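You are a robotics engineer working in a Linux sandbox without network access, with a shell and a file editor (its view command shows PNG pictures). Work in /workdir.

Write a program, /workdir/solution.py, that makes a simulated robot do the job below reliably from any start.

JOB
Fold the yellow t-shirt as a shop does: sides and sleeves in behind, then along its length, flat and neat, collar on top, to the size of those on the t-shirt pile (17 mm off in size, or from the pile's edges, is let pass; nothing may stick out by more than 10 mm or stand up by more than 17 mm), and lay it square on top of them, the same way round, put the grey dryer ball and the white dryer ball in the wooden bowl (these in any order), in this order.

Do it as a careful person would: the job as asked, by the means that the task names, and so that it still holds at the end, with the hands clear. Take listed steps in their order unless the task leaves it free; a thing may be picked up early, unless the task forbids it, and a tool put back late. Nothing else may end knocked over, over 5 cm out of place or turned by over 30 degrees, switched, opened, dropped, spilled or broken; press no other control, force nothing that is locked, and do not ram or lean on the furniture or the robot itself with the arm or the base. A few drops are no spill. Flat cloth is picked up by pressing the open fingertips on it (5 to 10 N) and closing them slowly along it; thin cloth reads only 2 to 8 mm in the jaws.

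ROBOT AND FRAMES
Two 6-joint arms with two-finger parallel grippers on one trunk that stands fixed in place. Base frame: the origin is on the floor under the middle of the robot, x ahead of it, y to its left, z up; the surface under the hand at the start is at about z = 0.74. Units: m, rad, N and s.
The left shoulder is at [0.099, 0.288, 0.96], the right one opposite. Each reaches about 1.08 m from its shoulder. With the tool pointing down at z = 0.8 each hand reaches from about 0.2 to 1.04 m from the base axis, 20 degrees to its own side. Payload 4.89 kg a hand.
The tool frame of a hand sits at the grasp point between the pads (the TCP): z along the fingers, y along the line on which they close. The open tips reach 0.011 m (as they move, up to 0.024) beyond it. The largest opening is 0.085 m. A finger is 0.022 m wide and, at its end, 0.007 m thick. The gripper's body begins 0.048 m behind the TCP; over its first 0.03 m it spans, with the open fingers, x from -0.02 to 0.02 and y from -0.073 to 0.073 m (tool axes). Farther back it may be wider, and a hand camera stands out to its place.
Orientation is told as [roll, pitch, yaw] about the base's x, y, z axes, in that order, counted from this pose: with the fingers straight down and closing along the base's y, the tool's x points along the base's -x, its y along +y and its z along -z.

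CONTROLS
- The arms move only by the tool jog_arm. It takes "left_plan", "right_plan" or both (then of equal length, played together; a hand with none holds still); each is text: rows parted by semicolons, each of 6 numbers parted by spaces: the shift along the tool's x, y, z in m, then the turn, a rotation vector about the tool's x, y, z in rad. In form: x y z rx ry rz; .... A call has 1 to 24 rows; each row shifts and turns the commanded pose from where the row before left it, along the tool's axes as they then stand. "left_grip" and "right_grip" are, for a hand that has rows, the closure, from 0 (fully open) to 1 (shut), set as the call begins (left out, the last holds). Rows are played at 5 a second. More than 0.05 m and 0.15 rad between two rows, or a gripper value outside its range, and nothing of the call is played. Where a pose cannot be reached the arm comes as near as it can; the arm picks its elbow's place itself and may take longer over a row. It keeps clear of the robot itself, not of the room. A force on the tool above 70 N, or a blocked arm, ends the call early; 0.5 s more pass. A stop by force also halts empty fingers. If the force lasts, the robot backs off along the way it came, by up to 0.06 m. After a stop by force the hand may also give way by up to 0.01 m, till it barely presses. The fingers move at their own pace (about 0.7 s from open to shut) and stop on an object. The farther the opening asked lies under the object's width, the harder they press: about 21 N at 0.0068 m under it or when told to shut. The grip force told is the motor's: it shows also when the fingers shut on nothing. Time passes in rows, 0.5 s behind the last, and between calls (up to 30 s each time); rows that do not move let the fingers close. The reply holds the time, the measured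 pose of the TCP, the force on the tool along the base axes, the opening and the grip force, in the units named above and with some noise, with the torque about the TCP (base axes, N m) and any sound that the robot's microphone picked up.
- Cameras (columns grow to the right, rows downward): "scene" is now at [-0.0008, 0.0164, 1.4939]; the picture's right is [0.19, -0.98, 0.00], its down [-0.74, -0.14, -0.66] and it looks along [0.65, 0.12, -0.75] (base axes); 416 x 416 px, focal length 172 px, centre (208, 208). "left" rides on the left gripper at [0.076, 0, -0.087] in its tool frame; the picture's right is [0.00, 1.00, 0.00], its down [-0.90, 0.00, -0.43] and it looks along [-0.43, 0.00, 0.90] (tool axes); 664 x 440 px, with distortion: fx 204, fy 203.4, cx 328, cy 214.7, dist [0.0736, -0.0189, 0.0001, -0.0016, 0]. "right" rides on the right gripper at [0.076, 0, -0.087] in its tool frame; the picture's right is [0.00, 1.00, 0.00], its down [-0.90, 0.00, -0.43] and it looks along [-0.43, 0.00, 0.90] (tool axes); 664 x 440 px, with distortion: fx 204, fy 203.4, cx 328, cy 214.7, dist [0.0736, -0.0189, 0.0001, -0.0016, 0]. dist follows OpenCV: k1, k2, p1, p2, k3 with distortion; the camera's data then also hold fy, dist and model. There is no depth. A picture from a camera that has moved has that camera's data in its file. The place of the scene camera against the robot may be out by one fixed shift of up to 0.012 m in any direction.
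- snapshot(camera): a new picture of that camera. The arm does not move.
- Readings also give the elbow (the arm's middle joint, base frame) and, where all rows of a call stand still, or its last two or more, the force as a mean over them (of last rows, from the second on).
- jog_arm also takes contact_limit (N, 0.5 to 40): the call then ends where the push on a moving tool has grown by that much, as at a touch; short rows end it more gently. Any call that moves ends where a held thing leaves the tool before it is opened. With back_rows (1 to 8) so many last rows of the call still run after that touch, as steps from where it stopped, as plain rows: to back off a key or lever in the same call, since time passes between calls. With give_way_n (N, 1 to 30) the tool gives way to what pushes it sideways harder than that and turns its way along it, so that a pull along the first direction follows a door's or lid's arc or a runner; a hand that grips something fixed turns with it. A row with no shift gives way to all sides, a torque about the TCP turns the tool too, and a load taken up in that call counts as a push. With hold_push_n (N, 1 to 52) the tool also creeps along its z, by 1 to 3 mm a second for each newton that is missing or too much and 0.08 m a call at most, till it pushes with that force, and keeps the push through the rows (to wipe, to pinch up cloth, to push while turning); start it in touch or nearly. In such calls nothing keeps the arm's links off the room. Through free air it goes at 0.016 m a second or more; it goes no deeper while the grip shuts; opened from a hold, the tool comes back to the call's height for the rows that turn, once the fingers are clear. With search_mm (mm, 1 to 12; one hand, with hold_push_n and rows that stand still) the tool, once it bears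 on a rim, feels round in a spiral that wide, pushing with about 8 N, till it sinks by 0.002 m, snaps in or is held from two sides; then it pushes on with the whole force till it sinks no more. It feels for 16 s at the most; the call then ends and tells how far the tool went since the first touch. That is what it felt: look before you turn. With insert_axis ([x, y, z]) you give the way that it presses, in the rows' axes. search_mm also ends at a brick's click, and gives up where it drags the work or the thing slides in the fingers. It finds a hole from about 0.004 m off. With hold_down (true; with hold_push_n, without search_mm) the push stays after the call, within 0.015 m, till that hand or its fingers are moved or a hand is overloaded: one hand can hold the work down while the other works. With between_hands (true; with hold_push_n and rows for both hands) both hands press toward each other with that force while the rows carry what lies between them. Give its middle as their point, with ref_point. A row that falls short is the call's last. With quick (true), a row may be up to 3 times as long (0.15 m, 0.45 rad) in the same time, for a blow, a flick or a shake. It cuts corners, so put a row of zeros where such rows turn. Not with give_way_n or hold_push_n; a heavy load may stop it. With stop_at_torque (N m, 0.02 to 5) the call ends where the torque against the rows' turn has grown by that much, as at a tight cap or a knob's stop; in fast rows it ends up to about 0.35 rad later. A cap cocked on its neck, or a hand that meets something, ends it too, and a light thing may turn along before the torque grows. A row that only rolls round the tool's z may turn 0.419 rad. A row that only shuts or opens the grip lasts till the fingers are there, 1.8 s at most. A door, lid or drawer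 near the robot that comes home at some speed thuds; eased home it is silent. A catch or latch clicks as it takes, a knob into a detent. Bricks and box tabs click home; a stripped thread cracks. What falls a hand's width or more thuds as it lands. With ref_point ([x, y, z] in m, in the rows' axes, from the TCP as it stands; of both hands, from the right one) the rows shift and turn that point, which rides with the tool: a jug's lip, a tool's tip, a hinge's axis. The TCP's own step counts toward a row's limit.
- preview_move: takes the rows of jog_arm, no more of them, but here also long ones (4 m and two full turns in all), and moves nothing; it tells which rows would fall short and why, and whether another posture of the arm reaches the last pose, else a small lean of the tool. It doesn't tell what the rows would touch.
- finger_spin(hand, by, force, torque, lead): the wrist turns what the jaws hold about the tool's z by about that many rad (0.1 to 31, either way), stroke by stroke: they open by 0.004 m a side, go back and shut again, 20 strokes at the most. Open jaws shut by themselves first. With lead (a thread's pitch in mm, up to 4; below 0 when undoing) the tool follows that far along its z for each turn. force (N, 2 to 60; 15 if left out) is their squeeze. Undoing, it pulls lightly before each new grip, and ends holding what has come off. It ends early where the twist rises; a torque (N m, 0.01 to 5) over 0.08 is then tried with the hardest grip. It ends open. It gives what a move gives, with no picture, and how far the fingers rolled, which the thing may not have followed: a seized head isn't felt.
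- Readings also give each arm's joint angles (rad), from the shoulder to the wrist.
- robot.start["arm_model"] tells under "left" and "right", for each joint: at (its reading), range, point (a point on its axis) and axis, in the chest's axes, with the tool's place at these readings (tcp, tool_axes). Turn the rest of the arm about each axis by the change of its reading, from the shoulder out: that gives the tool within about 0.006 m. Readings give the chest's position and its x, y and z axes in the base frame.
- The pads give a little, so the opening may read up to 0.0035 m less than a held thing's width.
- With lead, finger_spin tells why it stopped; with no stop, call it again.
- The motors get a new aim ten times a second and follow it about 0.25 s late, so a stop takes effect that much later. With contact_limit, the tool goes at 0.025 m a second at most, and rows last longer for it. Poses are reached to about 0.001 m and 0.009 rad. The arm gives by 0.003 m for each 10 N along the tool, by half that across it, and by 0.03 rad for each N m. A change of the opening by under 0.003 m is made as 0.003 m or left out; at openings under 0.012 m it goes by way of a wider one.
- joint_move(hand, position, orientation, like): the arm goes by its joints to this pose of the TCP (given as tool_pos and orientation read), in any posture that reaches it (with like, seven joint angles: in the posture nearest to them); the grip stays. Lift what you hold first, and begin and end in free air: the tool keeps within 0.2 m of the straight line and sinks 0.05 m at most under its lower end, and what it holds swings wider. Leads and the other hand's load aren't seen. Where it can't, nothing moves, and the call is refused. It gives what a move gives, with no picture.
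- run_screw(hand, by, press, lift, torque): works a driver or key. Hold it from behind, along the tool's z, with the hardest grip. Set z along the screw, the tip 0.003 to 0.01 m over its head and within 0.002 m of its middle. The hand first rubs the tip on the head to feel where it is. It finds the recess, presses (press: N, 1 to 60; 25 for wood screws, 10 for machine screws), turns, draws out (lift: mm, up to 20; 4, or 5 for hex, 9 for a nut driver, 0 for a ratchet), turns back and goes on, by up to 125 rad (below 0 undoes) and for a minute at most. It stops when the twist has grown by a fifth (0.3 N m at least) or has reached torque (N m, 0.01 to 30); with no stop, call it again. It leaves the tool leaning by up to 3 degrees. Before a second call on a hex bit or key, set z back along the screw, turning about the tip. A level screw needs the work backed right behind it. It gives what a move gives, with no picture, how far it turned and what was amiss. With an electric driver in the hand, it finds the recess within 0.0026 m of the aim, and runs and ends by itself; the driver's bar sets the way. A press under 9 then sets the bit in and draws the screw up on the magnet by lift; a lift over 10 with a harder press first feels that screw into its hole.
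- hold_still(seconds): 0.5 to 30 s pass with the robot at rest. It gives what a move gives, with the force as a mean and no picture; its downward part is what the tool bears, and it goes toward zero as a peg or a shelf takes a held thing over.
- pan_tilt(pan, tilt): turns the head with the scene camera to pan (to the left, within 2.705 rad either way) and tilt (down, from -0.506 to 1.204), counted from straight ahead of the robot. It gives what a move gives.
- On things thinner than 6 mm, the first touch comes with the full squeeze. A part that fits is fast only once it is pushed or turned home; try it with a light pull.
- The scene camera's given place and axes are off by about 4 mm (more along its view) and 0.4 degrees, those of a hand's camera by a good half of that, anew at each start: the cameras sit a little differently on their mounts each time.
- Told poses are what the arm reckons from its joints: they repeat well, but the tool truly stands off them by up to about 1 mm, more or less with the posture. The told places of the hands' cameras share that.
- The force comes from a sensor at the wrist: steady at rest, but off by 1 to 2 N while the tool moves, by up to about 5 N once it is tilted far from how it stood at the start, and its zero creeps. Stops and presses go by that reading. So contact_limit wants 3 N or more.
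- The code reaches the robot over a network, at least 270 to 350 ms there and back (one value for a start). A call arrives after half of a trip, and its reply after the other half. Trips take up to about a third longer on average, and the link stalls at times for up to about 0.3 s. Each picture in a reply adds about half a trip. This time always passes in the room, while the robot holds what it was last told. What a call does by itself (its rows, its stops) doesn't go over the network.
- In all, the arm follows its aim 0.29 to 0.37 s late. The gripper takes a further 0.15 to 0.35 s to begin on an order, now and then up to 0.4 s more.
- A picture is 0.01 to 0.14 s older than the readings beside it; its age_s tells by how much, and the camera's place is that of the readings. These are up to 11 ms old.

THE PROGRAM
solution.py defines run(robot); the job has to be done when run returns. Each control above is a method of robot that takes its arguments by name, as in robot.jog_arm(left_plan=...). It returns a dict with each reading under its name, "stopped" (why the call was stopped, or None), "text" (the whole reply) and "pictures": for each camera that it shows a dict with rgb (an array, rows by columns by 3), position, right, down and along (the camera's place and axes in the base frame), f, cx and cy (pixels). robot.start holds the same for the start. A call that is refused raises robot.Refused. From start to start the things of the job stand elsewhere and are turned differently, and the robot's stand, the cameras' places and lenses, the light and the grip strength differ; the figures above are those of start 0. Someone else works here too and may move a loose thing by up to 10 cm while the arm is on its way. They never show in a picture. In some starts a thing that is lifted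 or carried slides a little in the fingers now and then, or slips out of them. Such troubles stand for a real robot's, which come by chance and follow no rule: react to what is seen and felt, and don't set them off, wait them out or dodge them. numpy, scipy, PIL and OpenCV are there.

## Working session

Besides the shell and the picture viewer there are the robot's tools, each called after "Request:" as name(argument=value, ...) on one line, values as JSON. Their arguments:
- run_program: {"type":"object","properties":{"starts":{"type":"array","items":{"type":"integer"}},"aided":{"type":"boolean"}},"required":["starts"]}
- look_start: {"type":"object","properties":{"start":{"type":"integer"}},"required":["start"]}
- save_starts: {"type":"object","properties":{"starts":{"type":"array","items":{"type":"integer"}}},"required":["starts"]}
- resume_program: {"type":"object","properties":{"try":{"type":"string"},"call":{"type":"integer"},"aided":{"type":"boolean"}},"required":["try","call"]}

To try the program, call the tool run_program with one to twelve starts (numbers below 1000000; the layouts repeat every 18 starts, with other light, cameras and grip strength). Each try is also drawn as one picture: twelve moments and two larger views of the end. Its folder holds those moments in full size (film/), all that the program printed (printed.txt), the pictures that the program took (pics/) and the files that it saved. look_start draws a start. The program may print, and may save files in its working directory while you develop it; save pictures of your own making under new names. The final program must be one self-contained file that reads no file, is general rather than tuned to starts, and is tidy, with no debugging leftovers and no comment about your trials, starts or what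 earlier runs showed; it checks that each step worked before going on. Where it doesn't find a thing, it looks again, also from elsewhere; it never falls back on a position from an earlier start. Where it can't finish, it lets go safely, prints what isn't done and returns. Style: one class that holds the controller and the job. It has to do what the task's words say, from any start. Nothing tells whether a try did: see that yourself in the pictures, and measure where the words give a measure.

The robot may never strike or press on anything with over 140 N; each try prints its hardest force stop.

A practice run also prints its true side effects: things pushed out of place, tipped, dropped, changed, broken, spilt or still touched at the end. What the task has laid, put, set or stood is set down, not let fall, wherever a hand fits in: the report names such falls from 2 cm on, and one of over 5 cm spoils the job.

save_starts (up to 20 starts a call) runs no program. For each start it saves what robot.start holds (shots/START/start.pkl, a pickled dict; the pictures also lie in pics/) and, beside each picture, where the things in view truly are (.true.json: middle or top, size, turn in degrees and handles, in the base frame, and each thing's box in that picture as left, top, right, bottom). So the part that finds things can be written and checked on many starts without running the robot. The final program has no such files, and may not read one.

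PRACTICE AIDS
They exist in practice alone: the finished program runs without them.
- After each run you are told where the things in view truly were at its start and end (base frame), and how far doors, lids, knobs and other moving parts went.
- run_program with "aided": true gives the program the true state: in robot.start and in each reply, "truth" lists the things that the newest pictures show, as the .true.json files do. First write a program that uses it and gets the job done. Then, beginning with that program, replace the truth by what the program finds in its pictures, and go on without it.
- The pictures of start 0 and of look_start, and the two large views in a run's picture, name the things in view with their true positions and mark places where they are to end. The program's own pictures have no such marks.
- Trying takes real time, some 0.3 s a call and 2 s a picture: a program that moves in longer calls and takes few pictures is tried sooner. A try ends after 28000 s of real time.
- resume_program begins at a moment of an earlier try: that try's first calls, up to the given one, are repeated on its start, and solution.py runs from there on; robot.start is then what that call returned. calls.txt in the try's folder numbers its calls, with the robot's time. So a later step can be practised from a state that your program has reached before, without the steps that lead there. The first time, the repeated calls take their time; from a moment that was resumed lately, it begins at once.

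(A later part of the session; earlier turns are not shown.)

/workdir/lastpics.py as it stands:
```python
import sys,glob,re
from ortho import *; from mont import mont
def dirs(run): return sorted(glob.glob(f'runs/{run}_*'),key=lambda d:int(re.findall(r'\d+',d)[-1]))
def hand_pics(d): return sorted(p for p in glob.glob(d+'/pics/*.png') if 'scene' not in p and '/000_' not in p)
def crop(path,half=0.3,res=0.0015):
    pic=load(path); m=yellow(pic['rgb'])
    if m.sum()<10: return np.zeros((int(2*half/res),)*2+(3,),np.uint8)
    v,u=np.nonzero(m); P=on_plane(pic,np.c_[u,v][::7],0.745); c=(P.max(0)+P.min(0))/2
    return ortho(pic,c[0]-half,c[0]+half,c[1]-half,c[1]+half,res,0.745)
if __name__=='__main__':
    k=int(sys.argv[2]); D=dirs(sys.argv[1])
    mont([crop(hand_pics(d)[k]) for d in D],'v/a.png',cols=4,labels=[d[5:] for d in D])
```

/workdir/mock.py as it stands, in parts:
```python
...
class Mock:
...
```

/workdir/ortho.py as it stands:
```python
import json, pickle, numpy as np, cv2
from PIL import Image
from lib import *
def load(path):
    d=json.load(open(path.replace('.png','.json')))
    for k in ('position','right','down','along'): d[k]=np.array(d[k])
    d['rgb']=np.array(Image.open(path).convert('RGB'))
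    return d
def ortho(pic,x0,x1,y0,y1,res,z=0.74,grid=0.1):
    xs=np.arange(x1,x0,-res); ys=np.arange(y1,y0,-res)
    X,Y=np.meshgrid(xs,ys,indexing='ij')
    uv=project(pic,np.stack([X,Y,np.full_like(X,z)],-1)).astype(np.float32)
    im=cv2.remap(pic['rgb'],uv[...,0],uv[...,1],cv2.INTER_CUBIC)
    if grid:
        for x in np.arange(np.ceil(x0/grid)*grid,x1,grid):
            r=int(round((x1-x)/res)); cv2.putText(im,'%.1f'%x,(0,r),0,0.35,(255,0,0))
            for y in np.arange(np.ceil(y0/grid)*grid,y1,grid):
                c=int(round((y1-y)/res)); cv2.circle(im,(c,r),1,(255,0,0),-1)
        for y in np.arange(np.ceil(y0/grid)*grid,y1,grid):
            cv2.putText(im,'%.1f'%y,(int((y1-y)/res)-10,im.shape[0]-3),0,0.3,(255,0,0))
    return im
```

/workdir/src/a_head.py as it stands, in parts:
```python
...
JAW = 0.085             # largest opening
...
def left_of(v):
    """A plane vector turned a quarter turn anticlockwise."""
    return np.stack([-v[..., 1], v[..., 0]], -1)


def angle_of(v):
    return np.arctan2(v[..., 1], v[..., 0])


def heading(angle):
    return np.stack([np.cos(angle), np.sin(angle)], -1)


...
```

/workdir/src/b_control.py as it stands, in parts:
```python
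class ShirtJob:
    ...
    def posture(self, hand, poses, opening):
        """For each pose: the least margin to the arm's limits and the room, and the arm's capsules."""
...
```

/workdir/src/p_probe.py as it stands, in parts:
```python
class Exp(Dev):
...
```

Request:
run_program(starts=[0,1,2,3,5,6,7,9,13,14,15,17], aided=true)

```text
start 0: the program ran to its end; ended at 118 s after 68 calls; force stops 0; side effects: none; picture: runs/019_start0/film.png
truly, at the start (base frame, m): yellow t-shirt middle [0.494, 0.42, 0.766], its own corners (two of the hem, then the upper outer ends) [[0.513, 0.415, 0.741], [0.472, 0.468, 0.741], [0.446, 0.502, 0.745], [0.568, 0.355, 0.741]], the middle of its top edge [0.48, 0.534, 0.741], 24% lying open; grey dryer ball middle [0.778, -0.198, 0.765], turned -91.0 degrees; bowl top [0.662, 0.4, 0.746], turned -110.0 degrees; white dryer ball middle [0.672, -0.347, 0.765], turned -103.0 degrees; folded blue t-shirt middle [0.473, -0.317, 0.771], turned -90.0 degrees; wooden bowl middle [0.662, 0.4, 0.763], turned -110.0 degrees; folded green t-shirt middle [0.472, -0.326, 0.75], turned -93.0 degrees
truly, at the end (base frame, m): yellow t-shirt middle [0.494, 0.42, 0.766], its own corners (two of the hem, then the upper outer ends) [[0.513, 0.415, 0.741], [0.472, 0.468, 0.741], [0.446, 0.502, 0.745], [0.568, 0.355, 0.741]], the middle of its top edge [0.48, 0.534, 0.741], 24% lying open; grey dryer ball middle [0.692, 0.399, 0.771], turned -93.0 degrees; bowl top [0.663, 0.4, 0.746], turned -110.0 degrees; white dryer ball middle [0.63, 0.398, 0.771], turned -69.0 degrees; folded blue t-shirt middle [0.473, -0.317, 0.771], turned -90.0 degrees; folded green t-shirt middle [0.472, -0.326, 0.75], turned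 -93.0 degrees; wooden bowl middle [0.663, 0.4, 0.763], turned -110.0 degrees

start 1: the program ran to its end; ended at 124 s after 66 calls; force stops 0; side effects: none; picture: runs/019_start1/film.png
truly, at the start (base frame, m): yellow t-shirt middle [0.354, 0.384, 0.766], its own corners (two of the hem, then the upper outer ends) [[0.369, 0.373, 0.741], [0.354, 0.438, 0.741], [0.345, 0.479, 0.745], [0.394, 0.294, 0.741]], the middle of its top edge [0.389, 0.494, 0.741], 23% lying open; grey dryer ball middle [0.479, -0.232, 0.765], turned -78.0 degrees; bowl top [0.628, 0.461, 0.746], turned -64.0 degrees; white dryer ball middle [0.608, -0.27, 0.765], turned -88.0 degrees; wooden bowl middle [0.628, 0.461, 0.763], turned -64.0 degrees
truly, at the end (base frame, m): yellow t-shirt middle [0.354, 0.384, 0.766], its own corners (two of the hem, then the upper outer ends) [[0.369, 0.373, 0.741], [0.354, 0.438, 0.741], [0.345, 0.479, 0.745], [0.394, 0.294, 0.741]], the middle of its top edge [0.389, 0.494, 0.741], 23% lying open; grey dryer ball middle [0.591, 0.468, 0.773], turned -52.0 degrees; bowl top [0.628, 0.461, 0.746], turned -64.0 degrees; white dryer ball middle [0.65, 0.461, 0.771], turned -53.0 degrees; folded blue t-shirt middle [0.367, -0.388, 0.771], turned -84.0 degrees; folded green t-shirt middle [0.369, -0.393, 0.75], turned -86.0 degrees; wooden bowl middle [0.628, 0.461, 0.763], turned -64.0 degrees

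start 2: the program ran to its end; ended at 136 s after 77 calls; force stops 0; side effects: none; picture: runs/019_start2/film.png
truly, at the start (base frame, m): yellow t-shirt middle [0.611, 0.424, 0.766], its own corners (two of the hem, then the upper outer ends) [[0.629, 0.421, 0.741], [0.584, 0.47, 0.741], [0.555, 0.501, 0.745], [0.691, 0.366, 0.741]], the middle of its top edge [0.586, 0.536, 0.741], 24% lying open; grey dryer ball middle [0.925, -0.195, 0.765], turned -117.0 degrees; bowl top [0.843, 0.452, 0.746], turned -94.0 degrees; white dryer ball middle [0.864, -0.4, 0.765], turned -64.0 degrees; folded blue t-shirt middle [0.606, -0.427, 0.771], turned -84.0 degrees; folded green t-shirt middle [0.608, -0.432, 0.75], turned -87.0 degrees; wooden bowl middle [0.843, 0.452, 0.763], turned -94.0 degrees
truly, at the end (base frame, m): yellow t-shirt middle [0.611, 0.424, 0.766], its own corners (two of the hem, then the upper outer ends) [[0.629, 0.421, 0.741], [0.584, 0.47, 0.741], [0.555, 0.501, 0.745], [0.691, 0.366, 0.741]], the middle of its top edge [0.586, 0.536, 0.741], 24% lying open; grey dryer ball middle [0.871, 0.454, 0.771], turned -113.0 degrees; bowl top [0.843, 0.452, 0.746], turned -94.0 degrees; white dryer ball middle [0.82, 0.449, 0.771], turned -61.0 degrees; folded blue t-shirt middle [0.606, -0.427, 0.771], turned -84.0 degrees; folded green t-shirt middle [0.608, -0.432, 0.75], turned -87.0 degrees

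start 3: the program ran to its end; ended at 91 s after 55 calls; force stops 0; side effects: none; picture: runs/019_start3/film.png
truly, at the start (base frame, m): yellow t-shirt middle [0.321, 0.374, 0.766], its own corners (two of the hem, then the upper outer ends) [[0.339, 0.368, 0.741], [0.303, 0.424, 0.741], [0.28, 0.46, 0.745], [0.389, 0.303, 0.741]], the middle of its top edge [0.317, 0.489, 0.741], 24% lying open; grey dryer ball middle [0.693, -0.32, 0.765], turned -119.0 degrees; bowl top [0.542, 0.274, 0.746], turned -89.0 degrees; white dryer ball middle [0.641, -0.406, 0.765], turned -117.0 degrees; wooden bowl middle [0.542, 0.274, 0.763], turned -89.0 degrees; laundry whitener box middle [0.84, 0.55, 0.825], turned -84.0 degrees; folded blue t-shirt middle [0.379, -0.399, 0.771], turned -88.0 degrees
truly, at the end (base frame, m): yellow t-shirt middle [0.321, 0.374, 0.766], its own corners (two of the hem, then the upper outer ends) [[0.339, 0.368, 0.741], [0.303, 0.424, 0.741], [0.28, 0.46, 0.745], [0.389, 0.303, 0.741]], the middle of its top edge [0.317, 0.489, 0.741], 24% lying open; grey dryer ball middle [0.555, 0.295, 0.771], turned -63.0 degrees; bowl top [0.542, 0.274, 0.746], turned -89.0 degrees; white dryer ball middle [0.533, 0.249, 0.771], turned -115.0 degrees; folded blue t-shirt middle [0.379, -0.399, 0.771], turned -88.0 degrees; wooden bowl middle [0.542, 0.274, 0.763], turned -89.0 degrees; folded green t-shirt middle [0.379, -0.407, 0.75], turned -90.0 degrees

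start 5: the program ran to its end; ended at 115 s after 66 calls; force stops 0; side effects: none; picture: runs/019_start5/film.png
truly, at the start (base frame, m): yellow t-shirt middle [0.651, 0.487, 0.766], its own corners (two of the hem, then the upper outer ends) [[0.668, 0.479, 0.741], [0.64, 0.539, 0.741], [0.621, 0.577, 0.745], [0.71, 0.408, 0.741]], the middle of its top edge [0.661, 0.602, 0.741], 24% lying open; grey dryer ball middle [0.928, -0.128, 0.765], turned -108.0 degrees; bowl top [0.896, 0.532, 0.746], turned -103.0 degrees; white dryer ball middle [0.901, -0.276, 0.765], turned -103.0 degrees
truly, at the end (base frame, m): yellow t-shirt middle [0.651, 0.487, 0.766], its own corners (two of the hem, then the upper outer ends) [[0.668, 0.479, 0.741], [0.64, 0.539, 0.741], [0.621, 0.577, 0.745], [0.71, 0.408, 0.741]], the middle of its top edge [0.661, 0.602, 0.741], 24% lying open; grey dryer ball middle [0.868, 0.527, 0.771], turned -95.0 degrees; bowl top [0.896, 0.532, 0.746], turned -103.0 degrees; white dryer ball middle [0.92, 0.537, 0.771], turned -97.0 degrees; folded blue t-shirt middle [0.667, -0.133, 0.771], turned -79.0 degrees; folded green t-shirt middle [0.669, -0.135, 0.75], turned -81.0 degrees

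start 6: the program ran to its end; ended at 120 s after 66 calls; force stops 0; side effects: none; picture: runs/019_start6/film.png
truly, at the start (base frame, m): yellow t-shirt middle [0.354, 0.476, 0.766], its own corners (two of the hem, then the upper outer ends) [[0.37, 0.465, 0.741], [0.351, 0.529, 0.741], [0.338, 0.569, 0.745], [0.401, 0.389, 0.741]], the middle of its top edge [0.381, 0.587, 0.741], 24% lying open; grey dryer ball middle [0.597, -0.302, 0.765], turned -68.0 degrees; bowl top [0.592, 0.304, 0.746], turned -59.0 degrees; white dryer ball middle [0.677, -0.347, 0.765], turned -107.0 degrees; wooden bowl middle [0.592, 0.304, 0.763], turned -59.0 degrees; laundry whitener box middle [0.84, 0.65, 0.825], turned -84.0 degrees; folded blue t-shirt middle [0.358, -0.367, 0.771], turned -86.0 degrees
truly, at the end (base frame, m): yellow t-shirt middle [0.354, 0.476, 0.766], its own corners (two of the hem, then the upper outer ends) [[0.37, 0.465, 0.741], [0.351, 0.529, 0.741], [0.338, 0.569, 0.745], [0.401, 0.389, 0.741]], the middle of its top edge [0.381, 0.587, 0.741], 24% lying open; grey dryer ball middle [0.576, 0.285, 0.771], turned -75.0 degrees; bowl top [0.592, 0.304, 0.746], turned -59.0 degrees; white dryer ball middle [0.608, 0.325, 0.771], turned -53.0 degrees; folded blue t-shirt middle [0.358, -0.367, 0.771], turned -86.0 degrees; folded green t-shirt middle [0.36, -0.373, 0.75], turned -89.0 degrees; wooden bowl middle [0.592, 0.304, 0.763], turned -59.0 degrees

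start 7: the program ran to its end; ended at 24 s after 14 calls; force stops 0; side effects: sk pile was pushed out of place; picture: runs/019_start7/film.png
truly, at the start (base frame, m): yellow t-shirt middle [0.409, 0.011, 0.766], its own corners (two of the hem, then the upper outer ends) [[0.428, 0.007, 0.741], [0.386, 0.059, 0.741], [0.359, 0.092, 0.745], [0.485, -0.052, 0.741]], the middle of its top edge [0.393, 0.125, 0.741], 24% lying open; grey dryer ball middle [0.721, -0.731, 0.765], turned -97.0 degrees; bowl top [0.577, 0.045, 0.746], turned -90.0 degrees; white dryer ball middle [0.624, -0.74, 0.765], turned -127.0 degrees; wooden bowl middle [0.577, 0.045, 0.763], turned -90.0 degrees; folded blue t-shirt middle [0.419, -0.775, 0.771], turned -78.0 degrees; folded green t-shirt middle [0.421, -0.777, 0.75], turned -80.0 degrees
truly, at the end (base frame, m): yellow t-shirt middle [0.409, 0.011, 0.766], its own corners (two of the hem, then the upper outer ends) [[0.428, 0.007, 0.741], [0.386, 0.059, 0.741], [0.359, 0.092, 0.745], [0.485, -0.052, 0.741]], the middle of its top edge [0.393, 0.125, 0.741], 24% lying open; grey dryer ball middle [0.721, -0.731, 0.765], turned -97.0 degrees; bowl top [0.577, 0.045, 0.746], turned -90.0 degrees; white dryer ball middle [0.624, -0.74, 0.765], turned -127.0 degrees; folded blue t-shirt middle [0.409, -0.554, 0.771], turned -71.0 degrees; folded green t-shirt middle [0.41, -0.558, 0.75], turned -74.0 degrees; wooden bowl middle [0.577, 0.045, 0.763], turned -90.0 degrees

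start 9: the program ran to its end; ended at 138 s after 77 calls; force stops 0; side effects: none; picture: runs/019_start9/film.png
truly, at the start (base frame, m): yellow t-shirt middle [0.639, 0.383, 0.766], its own corners (two of the hem, then the upper outer ends) [[0.657, 0.376, 0.741], [0.626, 0.435, 0.741], [0.606, 0.472, 0.745], [0.702, 0.307, 0.741]], the middle of its top edge [0.645, 0.498, 0.741], 24% lying open; grey dryer ball middle [0.948, -0.212, 0.765], turned -87.0 degrees; bowl top [0.843, 0.313, 0.746], turned -105.0 degrees; white dryer ball middle [0.889, -0.429, 0.765], turned -118.0 degrees; folded blue t-shirt middle [0.62, -0.427, 0.771], turned -99.0 degrees; folded green t-shirt middle [0.617, -0.44, 0.75], turned -102.0 degrees
truly, at the end (base frame, m): yellow t-shirt middle [0.639, 0.383, 0.766], its own corners (two of the hem, then the upper outer ends) [[0.657, 0.376, 0.741], [0.626, 0.435, 0.741], [0.606, 0.472, 0.745], [0.702, 0.307, 0.741]], the middle of its top edge [0.645, 0.498, 0.741], 24% lying open; grey dryer ball middle [0.815, 0.318, 0.771], turned -92.0 degrees; bowl top [0.843, 0.313, 0.746], turned -105.0 degrees; white dryer ball middle [0.867, 0.312, 0.771], turned -124.0 degrees; folded blue t-shirt middle [0.62, -0.427, 0.771], turned -99.0 degrees; folded green t-shirt middle [0.617, -0.44, 0.75], turned -102.0 degrees

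start 13: the program ran to its end; ended at 106 s after 54 calls; force stops 0; side effects: none; picture: runs/019_start13/film.png
truly, at the start (base frame, m): yellow t-shirt middle [0.61, -0.05, 0.766], its own corners (two of the hem, then the upper outer ends) [[0.626, -0.058, 0.741], [0.599, 0.003, 0.741], [0.58, 0.041, 0.745], [0.668, -0.13, 0.741]], the middle of its top edge [0.621, 0.065, 0.741], 24% lying open; grey dryer ball middle [0.812, -0.723, 0.765], turned -58.0 degrees; bowl top [0.851, 0.019, 0.746], turned -88.0 degrees; white dryer ball middle [0.809, -0.824, 0.765], turned -102.0 degrees; wooden bowl middle [0.851, 0.019, 0.763], turned -88.0 degrees
truly, at the end (base frame, m): yellow t-shirt middle [0.61, -0.05, 0.766], its own corners (two of the hem, then the upper outer ends) [[0.626, -0.058, 0.741], [0.599, 0.003, 0.741], [0.58, 0.041, 0.745], [0.668, -0.13, 0.741]], the middle of its top edge [0.621, 0.065, 0.741], 24% lying open; grey dryer ball middle [0.881, 0.035, 0.771], turned 30.0 degrees; bowl top [0.851, 0.019, 0.746], turned -88.0 degrees; white dryer ball middle [0.835, 0.014, 0.771], turned -105.0 degrees

start 14: the program ran to its end; ended at 147 s after 79 calls; force stops 0; side effects: none; picture: runs/019_start14/film.png
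truly, at the start (base frame, m): yellow t-shirt middle [0.616, 0.309, 0.766], its own corners (two of the hem, then the upper outer ends) [[0.632, 0.299, 0.741], [0.61, 0.362, 0.741], [0.595, 0.401, 0.745], [0.667, 0.224, 0.741]], the middle of its top edge [0.638, 0.422, 0.741], 23% lying open; grey dryer ball middle [0.788, -0.236, 0.765], turned -67.0 degrees; bowl top [0.839, 0.501, 0.746], turned -117.0 degrees; white dryer ball middle [0.906, -0.439, 0.765], turned -108.0 degrees; wooden bowl middle [0.839, 0.501, 0.763], turned -117.0 degrees; folded blue t-shirt middle [0.623, -0.435, 0.771], turned -94.0 degrees; folded green t-shirt middle [0.621, -0.447, 0.75], turned -96.0 degrees
truly, at the end (base frame, m): yellow t-shirt middle [0.616, 0.309, 0.766], its own corners (two of the hem, then the upper outer ends) [[0.632, 0.299, 0.741], [0.61, 0.362, 0.741], [0.595, 0.401, 0.745], [0.667, 0.224, 0.741]], the middle of its top edge [0.638, 0.422, 0.741], 23% lying open; grey dryer ball middle [0.812, 0.502, 0.771], turned -70.0 degrees; bowl top [0.839, 0.501, 0.746], turned -118.0 degrees; white dryer ball middle [0.864, 0.504, 0.771], turned -102.0 degrees; folded blue t-shirt middle [0.623, -0.435, 0.771], turned -94.0 degrees; folded green t-shirt middle [0.621, -0.447, 0.75], turned -96.0 degrees

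start 15: the program ran to its end; ended at 125 s after 72 calls; force stops 0; side effects: none; picture: runs/019_start15/film.png
truly, at the start (base frame, m): yellow t-shirt middle [0.473, 0.453, 0.766], its own corners (two of the hem, then the upper outer ends) [[0.492, 0.453, 0.741], [0.441, 0.496, 0.741], [0.409, 0.523, 0.745], [0.56, 0.405, 0.741]], the middle of its top edge [0.435, 0.562, 0.741], 24% lying open; grey dryer ball middle [0.725, -0.271, 0.765], turned -83.0 degrees; bowl top [0.678, 0.358, 0.746], turned -57.0 degrees; white dryer ball middle [0.676, -0.406, 0.765], turned -60.0 degrees; wooden bowl middle [0.678, 0.358, 0.763], turned -57.0 degrees; folded blue t-shirt middle [0.457, -0.317, 0.771], turned -89.0 degrees; folded green t-shirt middle [0.456, -0.325, 0.75], turned -92.0 degrees
truly, at the end (base frame, m): yellow t-shirt middle [0.473, 0.453, 0.766], its own corners (two of the hem, then the upper outer ends) [[0.492, 0.453, 0.741], [0.441, 0.496, 0.741], [0.409, 0.523, 0.745], [0.56, 0.405, 0.741]], the middle of its top edge [0.435, 0.562, 0.741], 24% lying open; grey dryer ball middle [0.674, 0.342, 0.77], turned -33.0 degrees; bowl top [0.682, 0.36, 0.746], turned -58.0 degrees; white dryer ball middle [0.705, 0.389, 0.771], turned -151.0 degrees; folded blue t-shirt middle [0.457, -0.317, 0.771], turned -89.0 degrees; folded green t-shirt middle [0.456, -0.325, 0.75], turned -92.0 degrees; wooden bowl middle [0.682, 0.36, 0.763], turned -58.0 degrees
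A go at putting the balls in the bowl ended early: the ball could not be carried to its place.

start 17: the program ran to its end; ended at 123 s after 66 calls; force stops 0; side effects: none; picture: runs/019_start17/film.png
truly, at the start (base frame, m): yellow t-shirt middle [0.735, 0.302, 0.766], its own corners (two of the hem, then the upper outer ends) [[0.752, 0.294, 0.741], [0.723, 0.354, 0.741], [0.703, 0.392, 0.745], [0.795, 0.224, 0.741]], the middle of its top edge [0.743, 0.417, 0.741], 24% lying open; grey dryer ball middle [0.923, -0.341, 0.765], turned -56.0 degrees; bowl top [0.96, 0.426, 0.746], turned -104.0 degrees; white dryer ball middle [0.916, -0.441, 0.765], turned -103.0 degrees; folded blue t-shirt middle [0.723, -0.332, 0.771], turned -93.0 degrees; folded green t-shirt middle [0.721, -0.344, 0.75], turned -96.0 degrees
truly, at the end (base frame, m): yellow t-shirt middle [0.735, 0.302, 0.766], its own corners (two of the hem, then the upper outer ends) [[0.752, 0.294, 0.741], [0.723, 0.354, 0.741], [0.703, 0.392, 0.745], [0.795, 0.224, 0.741]], the middle of its top edge [0.743, 0.417, 0.741], 24% lying open; grey dryer ball middle [0.991, 0.429, 0.771], turned -56.0 degrees; bowl top [0.96, 0.426, 0.746], turned -104.0 degrees; white dryer ball middle [0.94, 0.418, 0.771], turned -104.0 degrees; folded blue t-shirt middle [0.723, -0.332, 0.771], turned -93.0 degrees; folded green t-shirt middle [0.721, -0.344, 0.75], turned -96.0 degrees
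```

```bash
cd /workdir; for s in 7 13; do echo == $s; grep -v -E "PIC|ball \[|wooden|shirt top" runs/019_start$s/log.txt | cut -c1-190 | sed -n 1,32p; done; grep -h -E "touch|^bowl" runs/019_*/log.txt | cut -c1-130
```

```text
== 7
[3] t 2.1 n6 o0.085  |l [0.45, 0.25, 1.24, 0.0, 0.0, 0.0] F0.2 w0.0852 |r [0.45, -0.35, 1.24, 0.0, 0.0, 0.0] F-0.7 w0.0852
[11] t 5.5 n4 o0.085  |l [0.545, -0.08, 1.237, 0.0, 0.0, 0.0] F0.9 w0.0852 |r [0.545, -0.58, 0.99, 0.0, 0.0, 0.0] F-0.8 w0.0852
       folded blue t-shirt [0.419, -0.775, 0.771] -78.0
[17] t 8.4 n4 o0.085  |l [0.6, 0.15, 0.99, 0.0, 0.0, 0.0] F-0.2 w0.0852 |r [0.605, -0.729, 1.234, 0.0, 0.12, 0.0] F-1.3 w0.0852
SURVEY [[0.245, -1.155], [1.005, 0.345]] {'bowl': [0.576, 0.044], 'pile': [0.416, -0.779], 'first ball': [0.621, -0.746], 'second ball': [0.716, -0.738]}
hem [ 0.28  -0.305]
[22] t 10.9 n4 o0.085  |l [0.477, 0.15, 0.99, 0.0, 0.0, 0.0] F-0.1 w0.0852 |r [0.477, -0.778, 0.994, 0.0, 0.12, 0.0] F-2.2 w0.0852
       folded blue t-shirt [0.419, -0.775, 0.771] -78.0
push by 0.2304738783173115
[28] t 13.7 n5 o0.085  |l [0.45, 0.15, 0.99, 0.0, 0.0, 0.0] F1.2 w0.0852 |r [0.436, -0.9, 0.84, -1.336, 0.105, -0.438] F-1.6 w0.0852
[35] t 17.5 n14 o0.085  |r [0.436, -0.758, 0.744, -1.336, 0.105, -0.438] F4.5 w0.0859
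[42] t 21.1 n13 o0.085  |r [0.436, -0.68, 0.87, -1.336, 0.105, -0.438] F-1.9 w0.0852
[44] t 22.8 n3 o0.085  |l [0.45, 0.15, 0.99, 0.0, 0.0, 0.0] F1.0 w0.0852 |r [0.442, -0.602, 0.993, -1.178, 0.06, -0.104] F-0.9 w0.0852
       folded blue t-shirt [0.409, -0.554, 0.771] -71.0
PILE Thing(middle=array([ 0.40321541, -0.55402408]), axis=array([0.9372381 , 0.34869004]), half=array([0.1145, 0.0945]), radius=0.0, top=0.782)
Traceback (most recent call last):
  File "solution.py", line 1281, in run
    try: c.job(int(re.findall(r'\d+', os.getcwd())[-1]))
         ~~~~~^^^^^^^^^^^^^^^^^^^^^^^^^^^^^^^^^^^^^^^^^^
  File "solution.py", line 1297, in job
    self.push_pile(home.middle - self.things['pile'].middle); self.see('pile', self.pile_in, 0.17); self.note('PILE', self.things['pile'], home)
    ~~~~~~~~~~~~~~^^^^^^^^^^^^^^^^^^^^^^^^^^^^^^^^^^^^^^^^^^
  File "solution.py", line 1024, in push_pile
    raise Halted('the pile is out of reach')
<run_path>.Halted: the pile is out of reach

== 13
[2] t 1.7 n4 o0.085  |l [0.45, 0.25, 1.24, 0.0, 0.0, 0.0] F-0.2 w0.0852 |r [0.45, -0.35, 1.24, 0.0, 0.0, 0.0] F0.0 w0.0852
[11] t 5.8 n10 o0.085  |l [0.619, -0.071, 1.219, -3.142, -0.25, 0.0] F0.0 w0.0852 |r [0.6, -0.571, 0.99, 0.0, 0.0, 0.0] F0.5 w0.0852
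       folded blue t-shirt [0.605, -0.811, 0.771] -88.0
[19] t 9.4 n10 o0.085  |l [0.6, 0.15, 0.99, 0.0, 0.0, 0.0] F1.1 w0.0852 |r [0.703, -0.66, 1.268, 0.0, -0.06, 0.104] F-0.2 w0.0852
SURVEY [[0.44, -1.135], [1.2, 0.35]] {'bowl': [0.852, 0.014], 'pile': [0.598, -0.805], 'first ball': [0.807, -0.718], 'second ball': [0.806, -0.815]}
hem [ 0.47  -0.335]
[25] t 11.9 n4 o0.085  |l [0.6, 0.15, 0.99, 0.0, 0.0, 0.0] F-0.1 w0.0852 |r [0.657, -0.806, 0.994, 0.0, 0.12, 0.0] F0.8 w0.0852
       folded blue t-shirt [0.605, -0.811, 0.771] -88.0
push by 0.2469290741218754
[32] t 14.7 n6 o0.085  |l [0.6, 0.15, 0.99, 0.0, 0.0, 0.0] F0.0 w0.0852 |r [0.606, -0.932, 0.84, 1.629, 0.026, -0.449] F1.2 w0.0852
[41] t 18.5 n14 o0.085  |r [0.606, -0.788, 0.744, 1.629, 0.026, -0.449] F1.4 w0.0852
[52] t 22.4 n14 o0.085  |r [0.606, -0.695, 0.87, 1.629, 0.026, -0.449] F0.8 w0.0852
[55] t 24.1 n3 o0.085  |l [0.6, 0.15, 0.99, 0.0, 0.0, 0.0] F0.3 w0.0852 |r [0.601, -0.502, 0.994, 1.571, 0.0, 0.12] F0.3 w0.0852
       folded blue t-shirt [0.598, -0.57, 0.771] -81.0
PILE Thing(middle=array([ 0.59506768, -0.57270869]), axis=array([0.98481081, 0.17363087]), half=array([0.1145, 0.0945]), radius=0.0, top=0.782)
[63] t 27.6 n10 o0.085  |l [0.578, 0.15, 0.99, 0.0, 0.0, 0.0] F0.1 w0.0852 |r [0.578, -0.45, 0.84, -1.396, -0.078, 0.443] F-0.2 w0.0852
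[71] t 31.5 n14 o0.085  |r [0.582, -0.594, 0.744, -1.396, -0.078, 0.443] F6.2 w0.086
[80] t 35.1 n13 o0.085  |r [0.583, -0.674, 0.87, -1.396, -0.078, 0.443] F-0.8 w0.0852
[83] t 37.0 n3 o0.085  |l [0.6, 0.15, 0.99, 0.0, 0.0, 0.0] F-0.1 w0.0852 |r [0.601, -0.866, 0.994, -1.571, -0.0, -0.12] F0.7 w0.0852
       folded blue t-shirt [0.605, -0.798, 0.771] -75.0
PILE Thing(middle=array([ 0.60653419, -0.7936754 ]), axis=array([0.96245581, 0.2714384 ]), half=array([0.1145, 0.0945]), radius=0.0, top=0.782) Thing(middle=array([ 0.60089398, -0.8074175 ])
[89] t 39.8 n6 o0.085  |l [0.885, 0.062, 0.87, 0.785, 0.0, 0.12] F0.0 w0.0852 |r [0.6, -0.438, 0.99, 0.0, 0.0, 0.0] F0.3 w0.0852
       folded blue t-shirt [0.605, -0.798, 0.771] -75.0
[96] t 43.8 n12 o0.085  |l [0.619, -0.071, 1.219, -3.142, -0.25, 0.0] F0.3 w0.0852 |r [0.6, -0.571, 0.99, 0.0, 0.0, 0.0] F-0.1 w0.0852
       folded blue t-shirt [0.605, -0.798, 0.771] -75.0
[102] t 47.4 n10 o0.085  |l [0.6, 0.15, 0.99, 0.0, 0.0, 0.0] F0.1 w0.0852 |r [0.703, -0.66, 1.268, 0.0, -0.06, 0.104] F-0.4 w0.0852
SURVEY [[0.44, -1.135], [1.2, 0.35]] {'bowl': [0.85, 0.021], 'pile': [0.607, -0.794], 'first ball': [0.806, -0.719], 'second ball': [0.806, -0.814]}
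[105] t 50.1 n5 o0.085  |l [0.6, 0.15, 0.99, 0.0, 0.0, 0.0] F0.4 w0.0852 |r [0.806, -0.719, 0.871, -1.047, 0.0, 0.0] F-0.2 w0.0852
       folded blue t-shirt [0.605, -0.798, 0.771] -75.0
[110] t 52.1 n2 o0.085  |r [0.813, -0.719, 0.805, -1.047, 0.0, 0.0] F0.7 w0.0852
[113] t 54.9 n3 o0.085  |r [0.813, -0.719, 0.761, -1.047, 0.0, 0.0] F0.3 w0.0852
[116] t 57.5 n4 o0.040  |r [0.813, -0.719, 0.75, -1.047, 0.0, 0.0] F0.9 w0.0492
touch 0.0007 stopped in row 6 (right hand): the force on the tool changed by as much as was asked; the commanded pose now lies on 
touch -0.0002 stopped in row 6 (right hand): the force on the tool changed by as much as was asked; the commanded pose now lies on
bowl [0.66618 0.40056] inside [] offset 0.023999999999999955
touch 0.0006 stopped in row 6 (left hand): the force on the tool changed by as much as was asked; the commanded pose now lies on t
bowl [0.66412333 0.39755667] inside [array([0.69262333, 0.39860667])] offset 0.023480664453743263
touch 0.0023 stopped in row 6 (left hand): the force on the tool changed by as much as was asked; the commanded pose now lies on t
touch 0.0003 stopped in row 6 (right hand): the force on the tool changed by as much as was asked; the commanded pose now lies on 
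touch -0.0003 stopped in row 6 (right hand): the force on the tool changed by as much as was asked; the commanded pose now lies on
bowl [0.62854167 0.45980278] inside [] offset 0.023999999999999987
touch 0.0015 stopped in row 6 (left hand): the force on the tool changed by as much as was asked; the commanded pose now lies on t
bowl [0.62849667 0.45940278] inside [array([0.64799667, 0.45715278])] offset 0.0323706215075466
touch 0.0017 stopped in row 6 (left hand): the force on the tool changed by as much as was asked; the commanded pose now lies on t
bowl [0.85280333 0.02094667] inside [] offset 0.024000000000000042
touch 0.003 stopped in row 6 (right hand): the force on the tool changed by as much as was asked; the commanded pose now lies on t
bowl [0.85122 0.02315] inside [array([0.88472, 0.04015])] offset 0.018
touch 0.0009 stopped in row 6 (right hand): the force on the tool changed by as much as was asked; the commanded pose now lies on 
touch -0.0002 stopped in row 6 (right hand): the force on the tool changed by as much as was asked; the commanded pose now lies on
touch 0.0006 stopped in row 6 (right hand): the force on the tool changed by as much as was asked; the commanded pose now lies on 
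bowl [0.83863333 0.50064333] inside [] offset 0.024000000000000007
touch -0.0001 stopped in row 6 (left hand): the force on the tool changed by as much as was asked; the commanded pose now lies on 
touch -0.0001 stopped in row 6 (right hand): the force on the tool changed by as much as was asked; the commanded pose now lies on
bowl [0.83894333 0.50166333] inside [array([0.86258222, 0.50185778])] offset 0.028360311411881993
touch -0.0002 stopped in row 6 (left hand): the force on the tool changed by as much as was asked; the commanded pose now lies on 
touch 0.0008 stopped in row 6 (right hand): the force on the tool changed by as much as was asked; the commanded pose now lies on 
bowl [0.677398 0.35705 ] inside [] offset 0.024000000000000007
touch 0.0011 stopped in row 6 (right hand): the force on the tool changed by as much as was asked; the commanded pose now lies on 
bowl [0.67818133 0.35901667] inside [array([0.67593133, 0.35026667])] offset 0.04
touch -0.0013 stopped in row 6 (right hand): the force on the tool changed by as much as was asked; the commanded pose now lies on
bowl [0.682498 0.35647 ] inside [array([0.678398, 0.34917 ])] offset 0.04
touch -0.0004 stopped in row 6 (left hand): the force on the tool changed by as much as was asked; the commanded pose now lies on 
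touch 0.0004 stopped in row 6 (right hand): the force on the tool changed by as much as was asked; the commanded pose now lies on 
bowl [0.960282 0.428206] inside [] offset 0.024000000000000056
touch 0.0008 stopped in row 6 (left hand): the force on the tool changed by as much as was asked; the commanded pose now lies on t
touch 0.0 stopped in row 6 (right hand): the force on the tool changed by as much as was asked; the commanded pose now lies on the
bowl [0.959172 0.422126] inside [array([0.991872, 0.424176])] offset 0.01923580460319565
touch -0.0023 stopped in row 6 (left hand): the force on the tool changed by as much as was asked; the commanded pose now lies on 
touch 0.0005 stopped in row 6 (right hand): the force on the tool changed by as much as was asked; the commanded pose now lies on 
touch 0.0004 stopped in row 6 (right hand): the force on the tool changed by as much as was asked; the commanded pose now lies on 
bowl [0.84415556 0.45357667] inside [] offset 0.024000000000000004
touch -0.0002 stopped in row 6 (left hand): the force on the tool changed by as much as was asked; the commanded pose now lies on 
touch 0.0002 stopped in row 6 (right hand): the force on the tool changed by as much as was asked; the commanded pose now lies on 
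bowl [0.84418156 0.45189867] inside [array([0.87056792, 0.45428503])] offset 0.025505945622548598
touch -0.0001 stopped in row 6 (left hand): the force on the tool changed by as much as was asked; the commanded pose now lies on 
touch 0.0 stopped in row 6 (right hand): the force on the tool changed by as much as was asked; the commanded pose now lies on the
bowl [0.54201 0.27111] inside [] offset 0.024000000000000035
touch 0.0001 stopped in row 6 (right hand): the force on the tool changed by as much as was asked; the commanded pose now lies on 
bowl [0.54374 0.27142] inside [array([0.55549, 0.29417])] offset 0.026394824741861066
touch -0.0015 stopped in row 6 (right hand): the force on the tool changed by as much as was asked; the commanded pose now lies on
touch 0.0006 stopped in row 6 (right hand): the force on the tool changed by as much as was asked; the commanded pose now lies on 
bowl [0.89650714 0.53484   ] inside [] offset 0.023999999999999994
touch -0.0006 stopped in row 6 (left hand): the force on the tool changed by as much as was asked; the commanded pose now lies on 
touch 0.0007 stopped in row 6 (right hand): the force on the tool changed by as much as was asked; the commanded pose now lies on 
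bowl [0.89634381 0.53396667] inside [array([0.91921881, 0.53909167])] offset 0.028557917114727646
touch -0.0006 stopped in row 6 (left hand): the force on the tool changed by as much as was asked; the commanded pose now lies on 
touch 0.0006 stopped in row 6 (right hand): the force on the tool changed by as much as was asked; the commanded pose now lies on 
touch -0.0008 stopped in row 6 (right hand): the force on the tool changed by as much as was asked; the commanded pose now lies on
bowl [0.59316    0.30099476] inside [] offset 0.02399999999999996
bowl [0.590985   0.30485476] inside [array([0.605835  , 0.32595476])] offset 0.0261982074266151
touch 0.0007 stopped in row 6 (right hand): the force on the tool changed by as much as was asked; the commanded pose now lies on 
touch -0.0003 stopped in row 6 (right hand): the force on the tool changed by as much as was asked; the commanded pose now lies on
touch 0.0 stopped in row 6 (right hand): the force on the tool changed by as much as was asked; the commanded pose now lies on the
bowl [0.84308267 0.31479533] inside [] offset 0.02399999999999997
touch 0.0005 stopped in row 6 (left hand): the force on the tool changed by as much as was asked; the commanded pose now lies on t
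touch 0.0008 stopped in row 6 (right hand): the force on the tool changed by as much as was asked; the commanded pose now lies on 
bowl [0.84339267 0.31439533] inside [array([0.86601767, 0.31202033])] offset 0.02925068682355447
touch 0.0001 stopped in row 6 (left hand): the force on the tool changed by as much as was asked; the commanded pose now lies on t
```

```bash
cd /workdir; grep -v -E "PIC|ball \[|wooden|shirt top|folded" runs/019_start15/log.txt | cut -c1-190 | sed -n 14,60p
```

```text
[61] t 27.4 n4 o0.060  |r [0.78, -0.354, 0.754, 0.0, 0.002, 0.0] F-0.3 w0.06
[64] t 29.2 n4 o0.060  |r [0.78, -0.354, 0.864, 0.0, 0.002, 0.0] F-0.4 w0.06
hem [0.33  0.005]
[67] t 31.0 n4 o0.085  |l [0.517, 0.182, 0.99, 0.0, 0.0, 0.0] F-0.2 w0.0852 |r [0.517, -0.318, 0.994, 0.0, 0.12, 0.0] F-0.5 w0.0847
[73] t 33.6 n4 o0.085  |l [0.742, 0.358, 0.873, 0.0, 0.12, 0.0] F0.0 w0.0852 |r [0.6, -0.15, 0.99, 0.0, 0.0, 0.0] F0.5 w0.0847
[79] t 36.1 n5 o0.085  |l [0.658, 0.369, 1.233, 0.0, 0.12, 0.0] F-0.4 w0.0852 |r [0.6, -0.15, 0.99, 0.0, 0.0, 0.0] F0.2 w0.0847
[84] t 38.5 n4 o0.085  |l [0.6, 0.227, 0.99, 0.0, 0.0, 0.0] F0.3 w0.0852 |r [0.658, -0.273, 1.234, 0.0, 0.12, 0.0] F-0.9 w0.0847
SURVEY [[0.3, -0.695], [1.06, 0.79]] {'bowl': [0.682, 0.355], 'pile': [0.455, -0.317], 'first ball': [0.779, -0.356], 'second ball': [0.676, -0.406]}
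[91] t 41.1 n5 o0.085  |l [0.6, 0.15, 0.99, 0.0, 0.0, 0.0] F0.1 w0.0852 |r [0.779, -0.356, 0.871, 0.0, 0.0, 0.0] F0.1 w0.0847
[95] t 43.0 n2 o0.085  |r [0.78, -0.356, 0.805, 0.0, 0.0, 0.0] F-0.1 w0.0847
[99] t 45.8 n3 o0.085  |r [0.78, -0.356, 0.761, 0.0, 0.0, 0.0] F0.0 w0.0847
[104] t 48.6 n4 o0.040  |r [0.78, -0.356, 0.75, 0.0, 0.0, 0.0] F0.3 w0.0511
[106] t 50.4 n4 o0.040  |r [0.78, -0.356, 0.86, 0.0, 0.0, 0.0] F-0.1 w0.0511
[110] t 53.0 n7 o0.040  |l [0.6, 0.65, 0.99, 0.0, 0.0, 0.0] F0.1 w0.0403 |r [0.677, 0.283, 0.891, -1.178, -0.125, -0.217] F-0.6 w0.0511
bowl [0.677398 0.35705 ] inside [] offset 0.024000000000000007
[116] t 55.9 n7 o0.040  |l [0.6, 0.65, 0.99, 0.0, 0.0, 0.0] F0.1 w0.0401 |r [0.697, 0.384, 0.86, 0.899, -0.275, -0.476] F-0.4 w0.0511
[118] t 57.5 n2 o0.040  |r [0.697, 0.384, 0.805, 0.899, -0.275, -0.476] F-0.4 w0.0511
[123] t 61.0 n6 o0.040 stopped in row 6 (right hand): the force on the tool changed by as much as was asked; the  |r [0.696, 0.383, 0.751, 0.902, -0.277, -0.474] F0.4 w0.0511
touch 0.0011 stopped in row 6 (right hand): the force on the tool changed by as much as was asked; the commanded pose now lies on the row's line, as far along as the tool got
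[127] t 63.2 n4 o0.060  |r [0.696, 0.383, 0.754, 0.902, -0.277, -0.474] F-0.5 w0.06
[130] t 65.0 n4 o0.060  |r [0.696, 0.383, 0.864, 0.902, -0.277, -0.474] F-1.0 w0.06
[133] t 67.9 n8 o0.085  |l [0.6, 0.15, 0.99, 0.0, 0.0, 0.0] F0.0 w0.0852 |r [0.676, -0.406, 0.871, 1.047, 0.0, 0.0] F-0.3 w0.0847
[137] t 69.8 n2 o0.085  |r [0.675, -0.408, 0.805, 1.047, 0.0, 0.0] F0.8 w0.0847
[139] t 72.6 n3 o0.085  |r [0.675, -0.408, 0.761, 1.047, 0.0, 0.0] F-0.1 w0.0847
[142] t 75.2 n4 o0.040  |r [0.675, -0.408, 0.75, 1.047, 0.0, 0.0] F0.6 w0.0511
[145] t 77.0 n4 o0.040  |r [0.675, -0.408, 0.86, 1.047, 0.0, 0.0] F-0.4 w0.0511
[149] t 79.7 n8 o0.040  |l [0.6, 0.65, 0.99, 0.0, 0.0, 0.0] F0.1 w0.0401 |r [0.672, 0.284, 0.891, -1.178, -0.125, -0.217] F-0.2 w0.0511
bowl [0.67818133 0.35901667] inside [array([0.67593133, 0.35026667])] offset 0.04
[153] t 81.6 n2 o0.040  |l [0.6, 0.65, 0.99, 0.0, 0.0, 0.0] F0.1 w0.0401 |r [0.62, 0.225, 0.86, -1.047, 0.0, 0.0] F-0.2 w0.0511
[156] t 83.0 n2 o0.040  |r [0.62, 0.225, 0.805, -1.047, 0.0, 0.0] F-0.4 w0.0511
[161] t 86.6 n6 o0.040 stopped in row 6 (right hand): the force on the tool changed by as much as was asked; the  |r [0.621, 0.225, 0.749, -1.04, 0.002, 0.001] F1.3 w0.0511
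touch -0.0013 stopped in row 6 (right hand): the force on the tool changed by as much as was asked; the commanded pose now lies on the row's line, as far along as the tool got
[163] t 88.8 n4 o0.060  |r [0.621, 0.225, 0.752, -1.04, 0.002, 0.001] F0.7 w0.06
[165] t 90.6 n4 o0.060  |r [0.621, 0.225, 0.862, -1.04, 0.002, 0.001] F-0.6 w0.06
[168] t 92.7 n5 o0.085  |l [0.739, 0.359, 0.873, 0.0, 0.12, 0.0] F0.2 w0.0852 |r [0.6, -0.15, 0.99, 0.0, 0.0, 0.0] F-0.4 w0.0847
[171] t 95.2 n5 o0.085  |l [0.658, 0.369, 1.233, 0.0, 0.12, 0.0] F-0.2 w0.0852 |r [0.6, -0.15, 0.99, 0.0, 0.0, 0.0] F-1.5 w0.0847
SURVEY [[0.3, -0.695], [1.06, 0.79]] {'pile': [0.455, -0.317], 'bowl': [0.683, 0.356], 'first ball': [0.626, 0.225]}
[176] t 97.8 n5 o0.085  |l [0.626, 0.225, 0.871, 0.524, 0.0, 0.0] F0.3 w0.0852 |r [0.6, -0.275, 0.99, 0.0, 0.0, 0.0] F-0.3 w0.0847
[179] t 99.7 n2 o0.085  |l [0.623, 0.223, 0.805, 0.524, 0.0, 0.0] F0.2 w0.0852
[182] t 102.5 n3 o0.085  |l [0.623, 0.223, 0.761, 0.524, 0.0, 0.0] F0.3 w0.0852
[186] t 105.1 n4 o0.040  |l [0.623, 0.223, 0.75, 0.524, 0.0, 0.0] F1.2 w0.0504
[188] t 106.9 n4 o0.040  |l [0.623, 0.223, 0.86, 0.524, 0.0, 0.0] F-0.5 w0.0504
[191] t 109.2 n3 o0.040  |l [0.737, 0.381, 0.901, 0.393, 0.104, 0.06] F0.0 w0.0504 |r [0.6, -0.15, 0.99, 0.0, 0.0, 0.0] F0.0 w0.0401
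bowl [0.682498 0.35647 ] inside [array([0.678398, 0.34917 ])] offset 0.04
[196] t 111.3 n3 o0.040  |l [0.702, 0.391, 0.866, 1.059, 0.0, 0.0] F-0.3 w0.0504 |r [0.6, -0.15, 0.99, 0.0, 0.0, 0.0] F0.3 w0.0401
[198] t 112.8 n2 o0.040  |l [0.702, 0.391, 0.811, 1.059, 0.0, 0.0] F-0.2 w0.0504
[203] t 116.3 n6 o0.040 stopped in row 6 (left hand): the force on the tool changed by as much as was asked; the c |l [0.702, 0.391, 0.755, 1.058, 0.001, -0.003] F1.1 w0.0504
```

```bash
cd /workdir; cat > t3.py <<'E'
from mock import *
m=Mock(7); c=Exp(m); c.bounds=np.array([[0.245, -1.155], [1.005, 0.345]])
for mid,ang in (((0.403,-0.554),20),((0.403,-0.554),10),((0.403,-0.554),0),((0.45,-0.554),5)):
  normal=-left_of(heading(np.radians(ang))); touch=np.array(mid)-normal*0.0945
  for lean in (0.45,0.3,0.15):
    print(mid,ang,lean,[c.posture('right',np.array([np.r_[touch+k*normal,0.744,angle_of(flip*normal),-lean*normal] for k in (-0.03,0.1,0.22)]),JAW)[0].round(3).tolist() for flip in (1,-1)],
    [c.posture('left',np.array([np.r_[touch+k*normal,0.744,angle_of(flip*normal),-lean*normal] for k in (-0.03,0.1,0.22)]),JAW)[0].round(3).tolist() for flip in (1,-1)])
E
python3 t3.py
```

```text
(0.403, -0.554) 20 0.45 [[-0.017, 0.016, 0.016], [-0.017, 0.016, 0.013]] [[0.016, -0.018, -0.139], [-0.015, -0.018, -0.139]]
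(0.403, -0.554) 20 0.3 [[-0.014, 0.016, 0.016], [-0.014, 0.016, 0.011]] [[0.016, -0.049, -0.171], [-0.015, -0.049, -0.171]]
(0.403, -0.554) 20 0.15 [[-0.005, 0.016, 0.016], [-0.005, 0.016, 0.009]] [[0.016, -0.086, -0.207], [-0.015, -0.086, -0.207]]
(0.403, -0.554) 10 0.45 [[0.016, 0.016, 0.016], [0.016, 0.016, 0.016]] [[0.016, -0.019, -0.138], [0.006, -0.019, -0.138]]
(0.403, -0.554) 10 0.3 [[0.016, 0.016, 0.016], [0.016, 0.016, 0.016]] [[0.016, -0.05, -0.17], [0.006, -0.05, -0.17]]
(0.403, -0.554) 10 0.15 [[0.016, 0.016, 0.016], [0.016, 0.016, 0.016]] [[0.016, -0.086, -0.205], [0.005, -0.086, -0.205]]
(0.403, -0.554) 0 0.45 [[0.016, 0.016, 0.016], [0.016, 0.016, 0.016]] [[0.016, -0.023, -0.137], [0.016, -0.023, -0.137]]
(0.403, -0.554) 0 0.3 [[0.016, 0.016, 0.016], [0.016, 0.016, 0.016]] [[0.016, -0.053, -0.167], [0.016, -0.053, -0.167]]
(0.403, -0.554) 0 0.15 [[0.016, 0.016, 0.016], [0.016, 0.016, 0.016]] [[0.016, -0.087, -0.202], [0.016, -0.087, -0.202]]
(0.45, -0.554) 5 0.45 [[0.016, 0.016, 0.016], [0.016, 0.016, 0.016]] [[0.016, -0.038, -0.154], [0.016, -0.038, -0.154]]
(0.45, -0.554) 5 0.3 [[0.016, 0.016, 0.016], [0.016, 0.016, 0.016]] [[0.016, -0.069, -0.185], [0.016, -0.069, -0.185]]
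(0.45, -0.554) 5 0.15 [[0.016, 0.016, 0.016], [0.016, 0.016, 0.016]] [[0.016, -0.104, -0.22], [0.016, -0.104, -0.22]]
```

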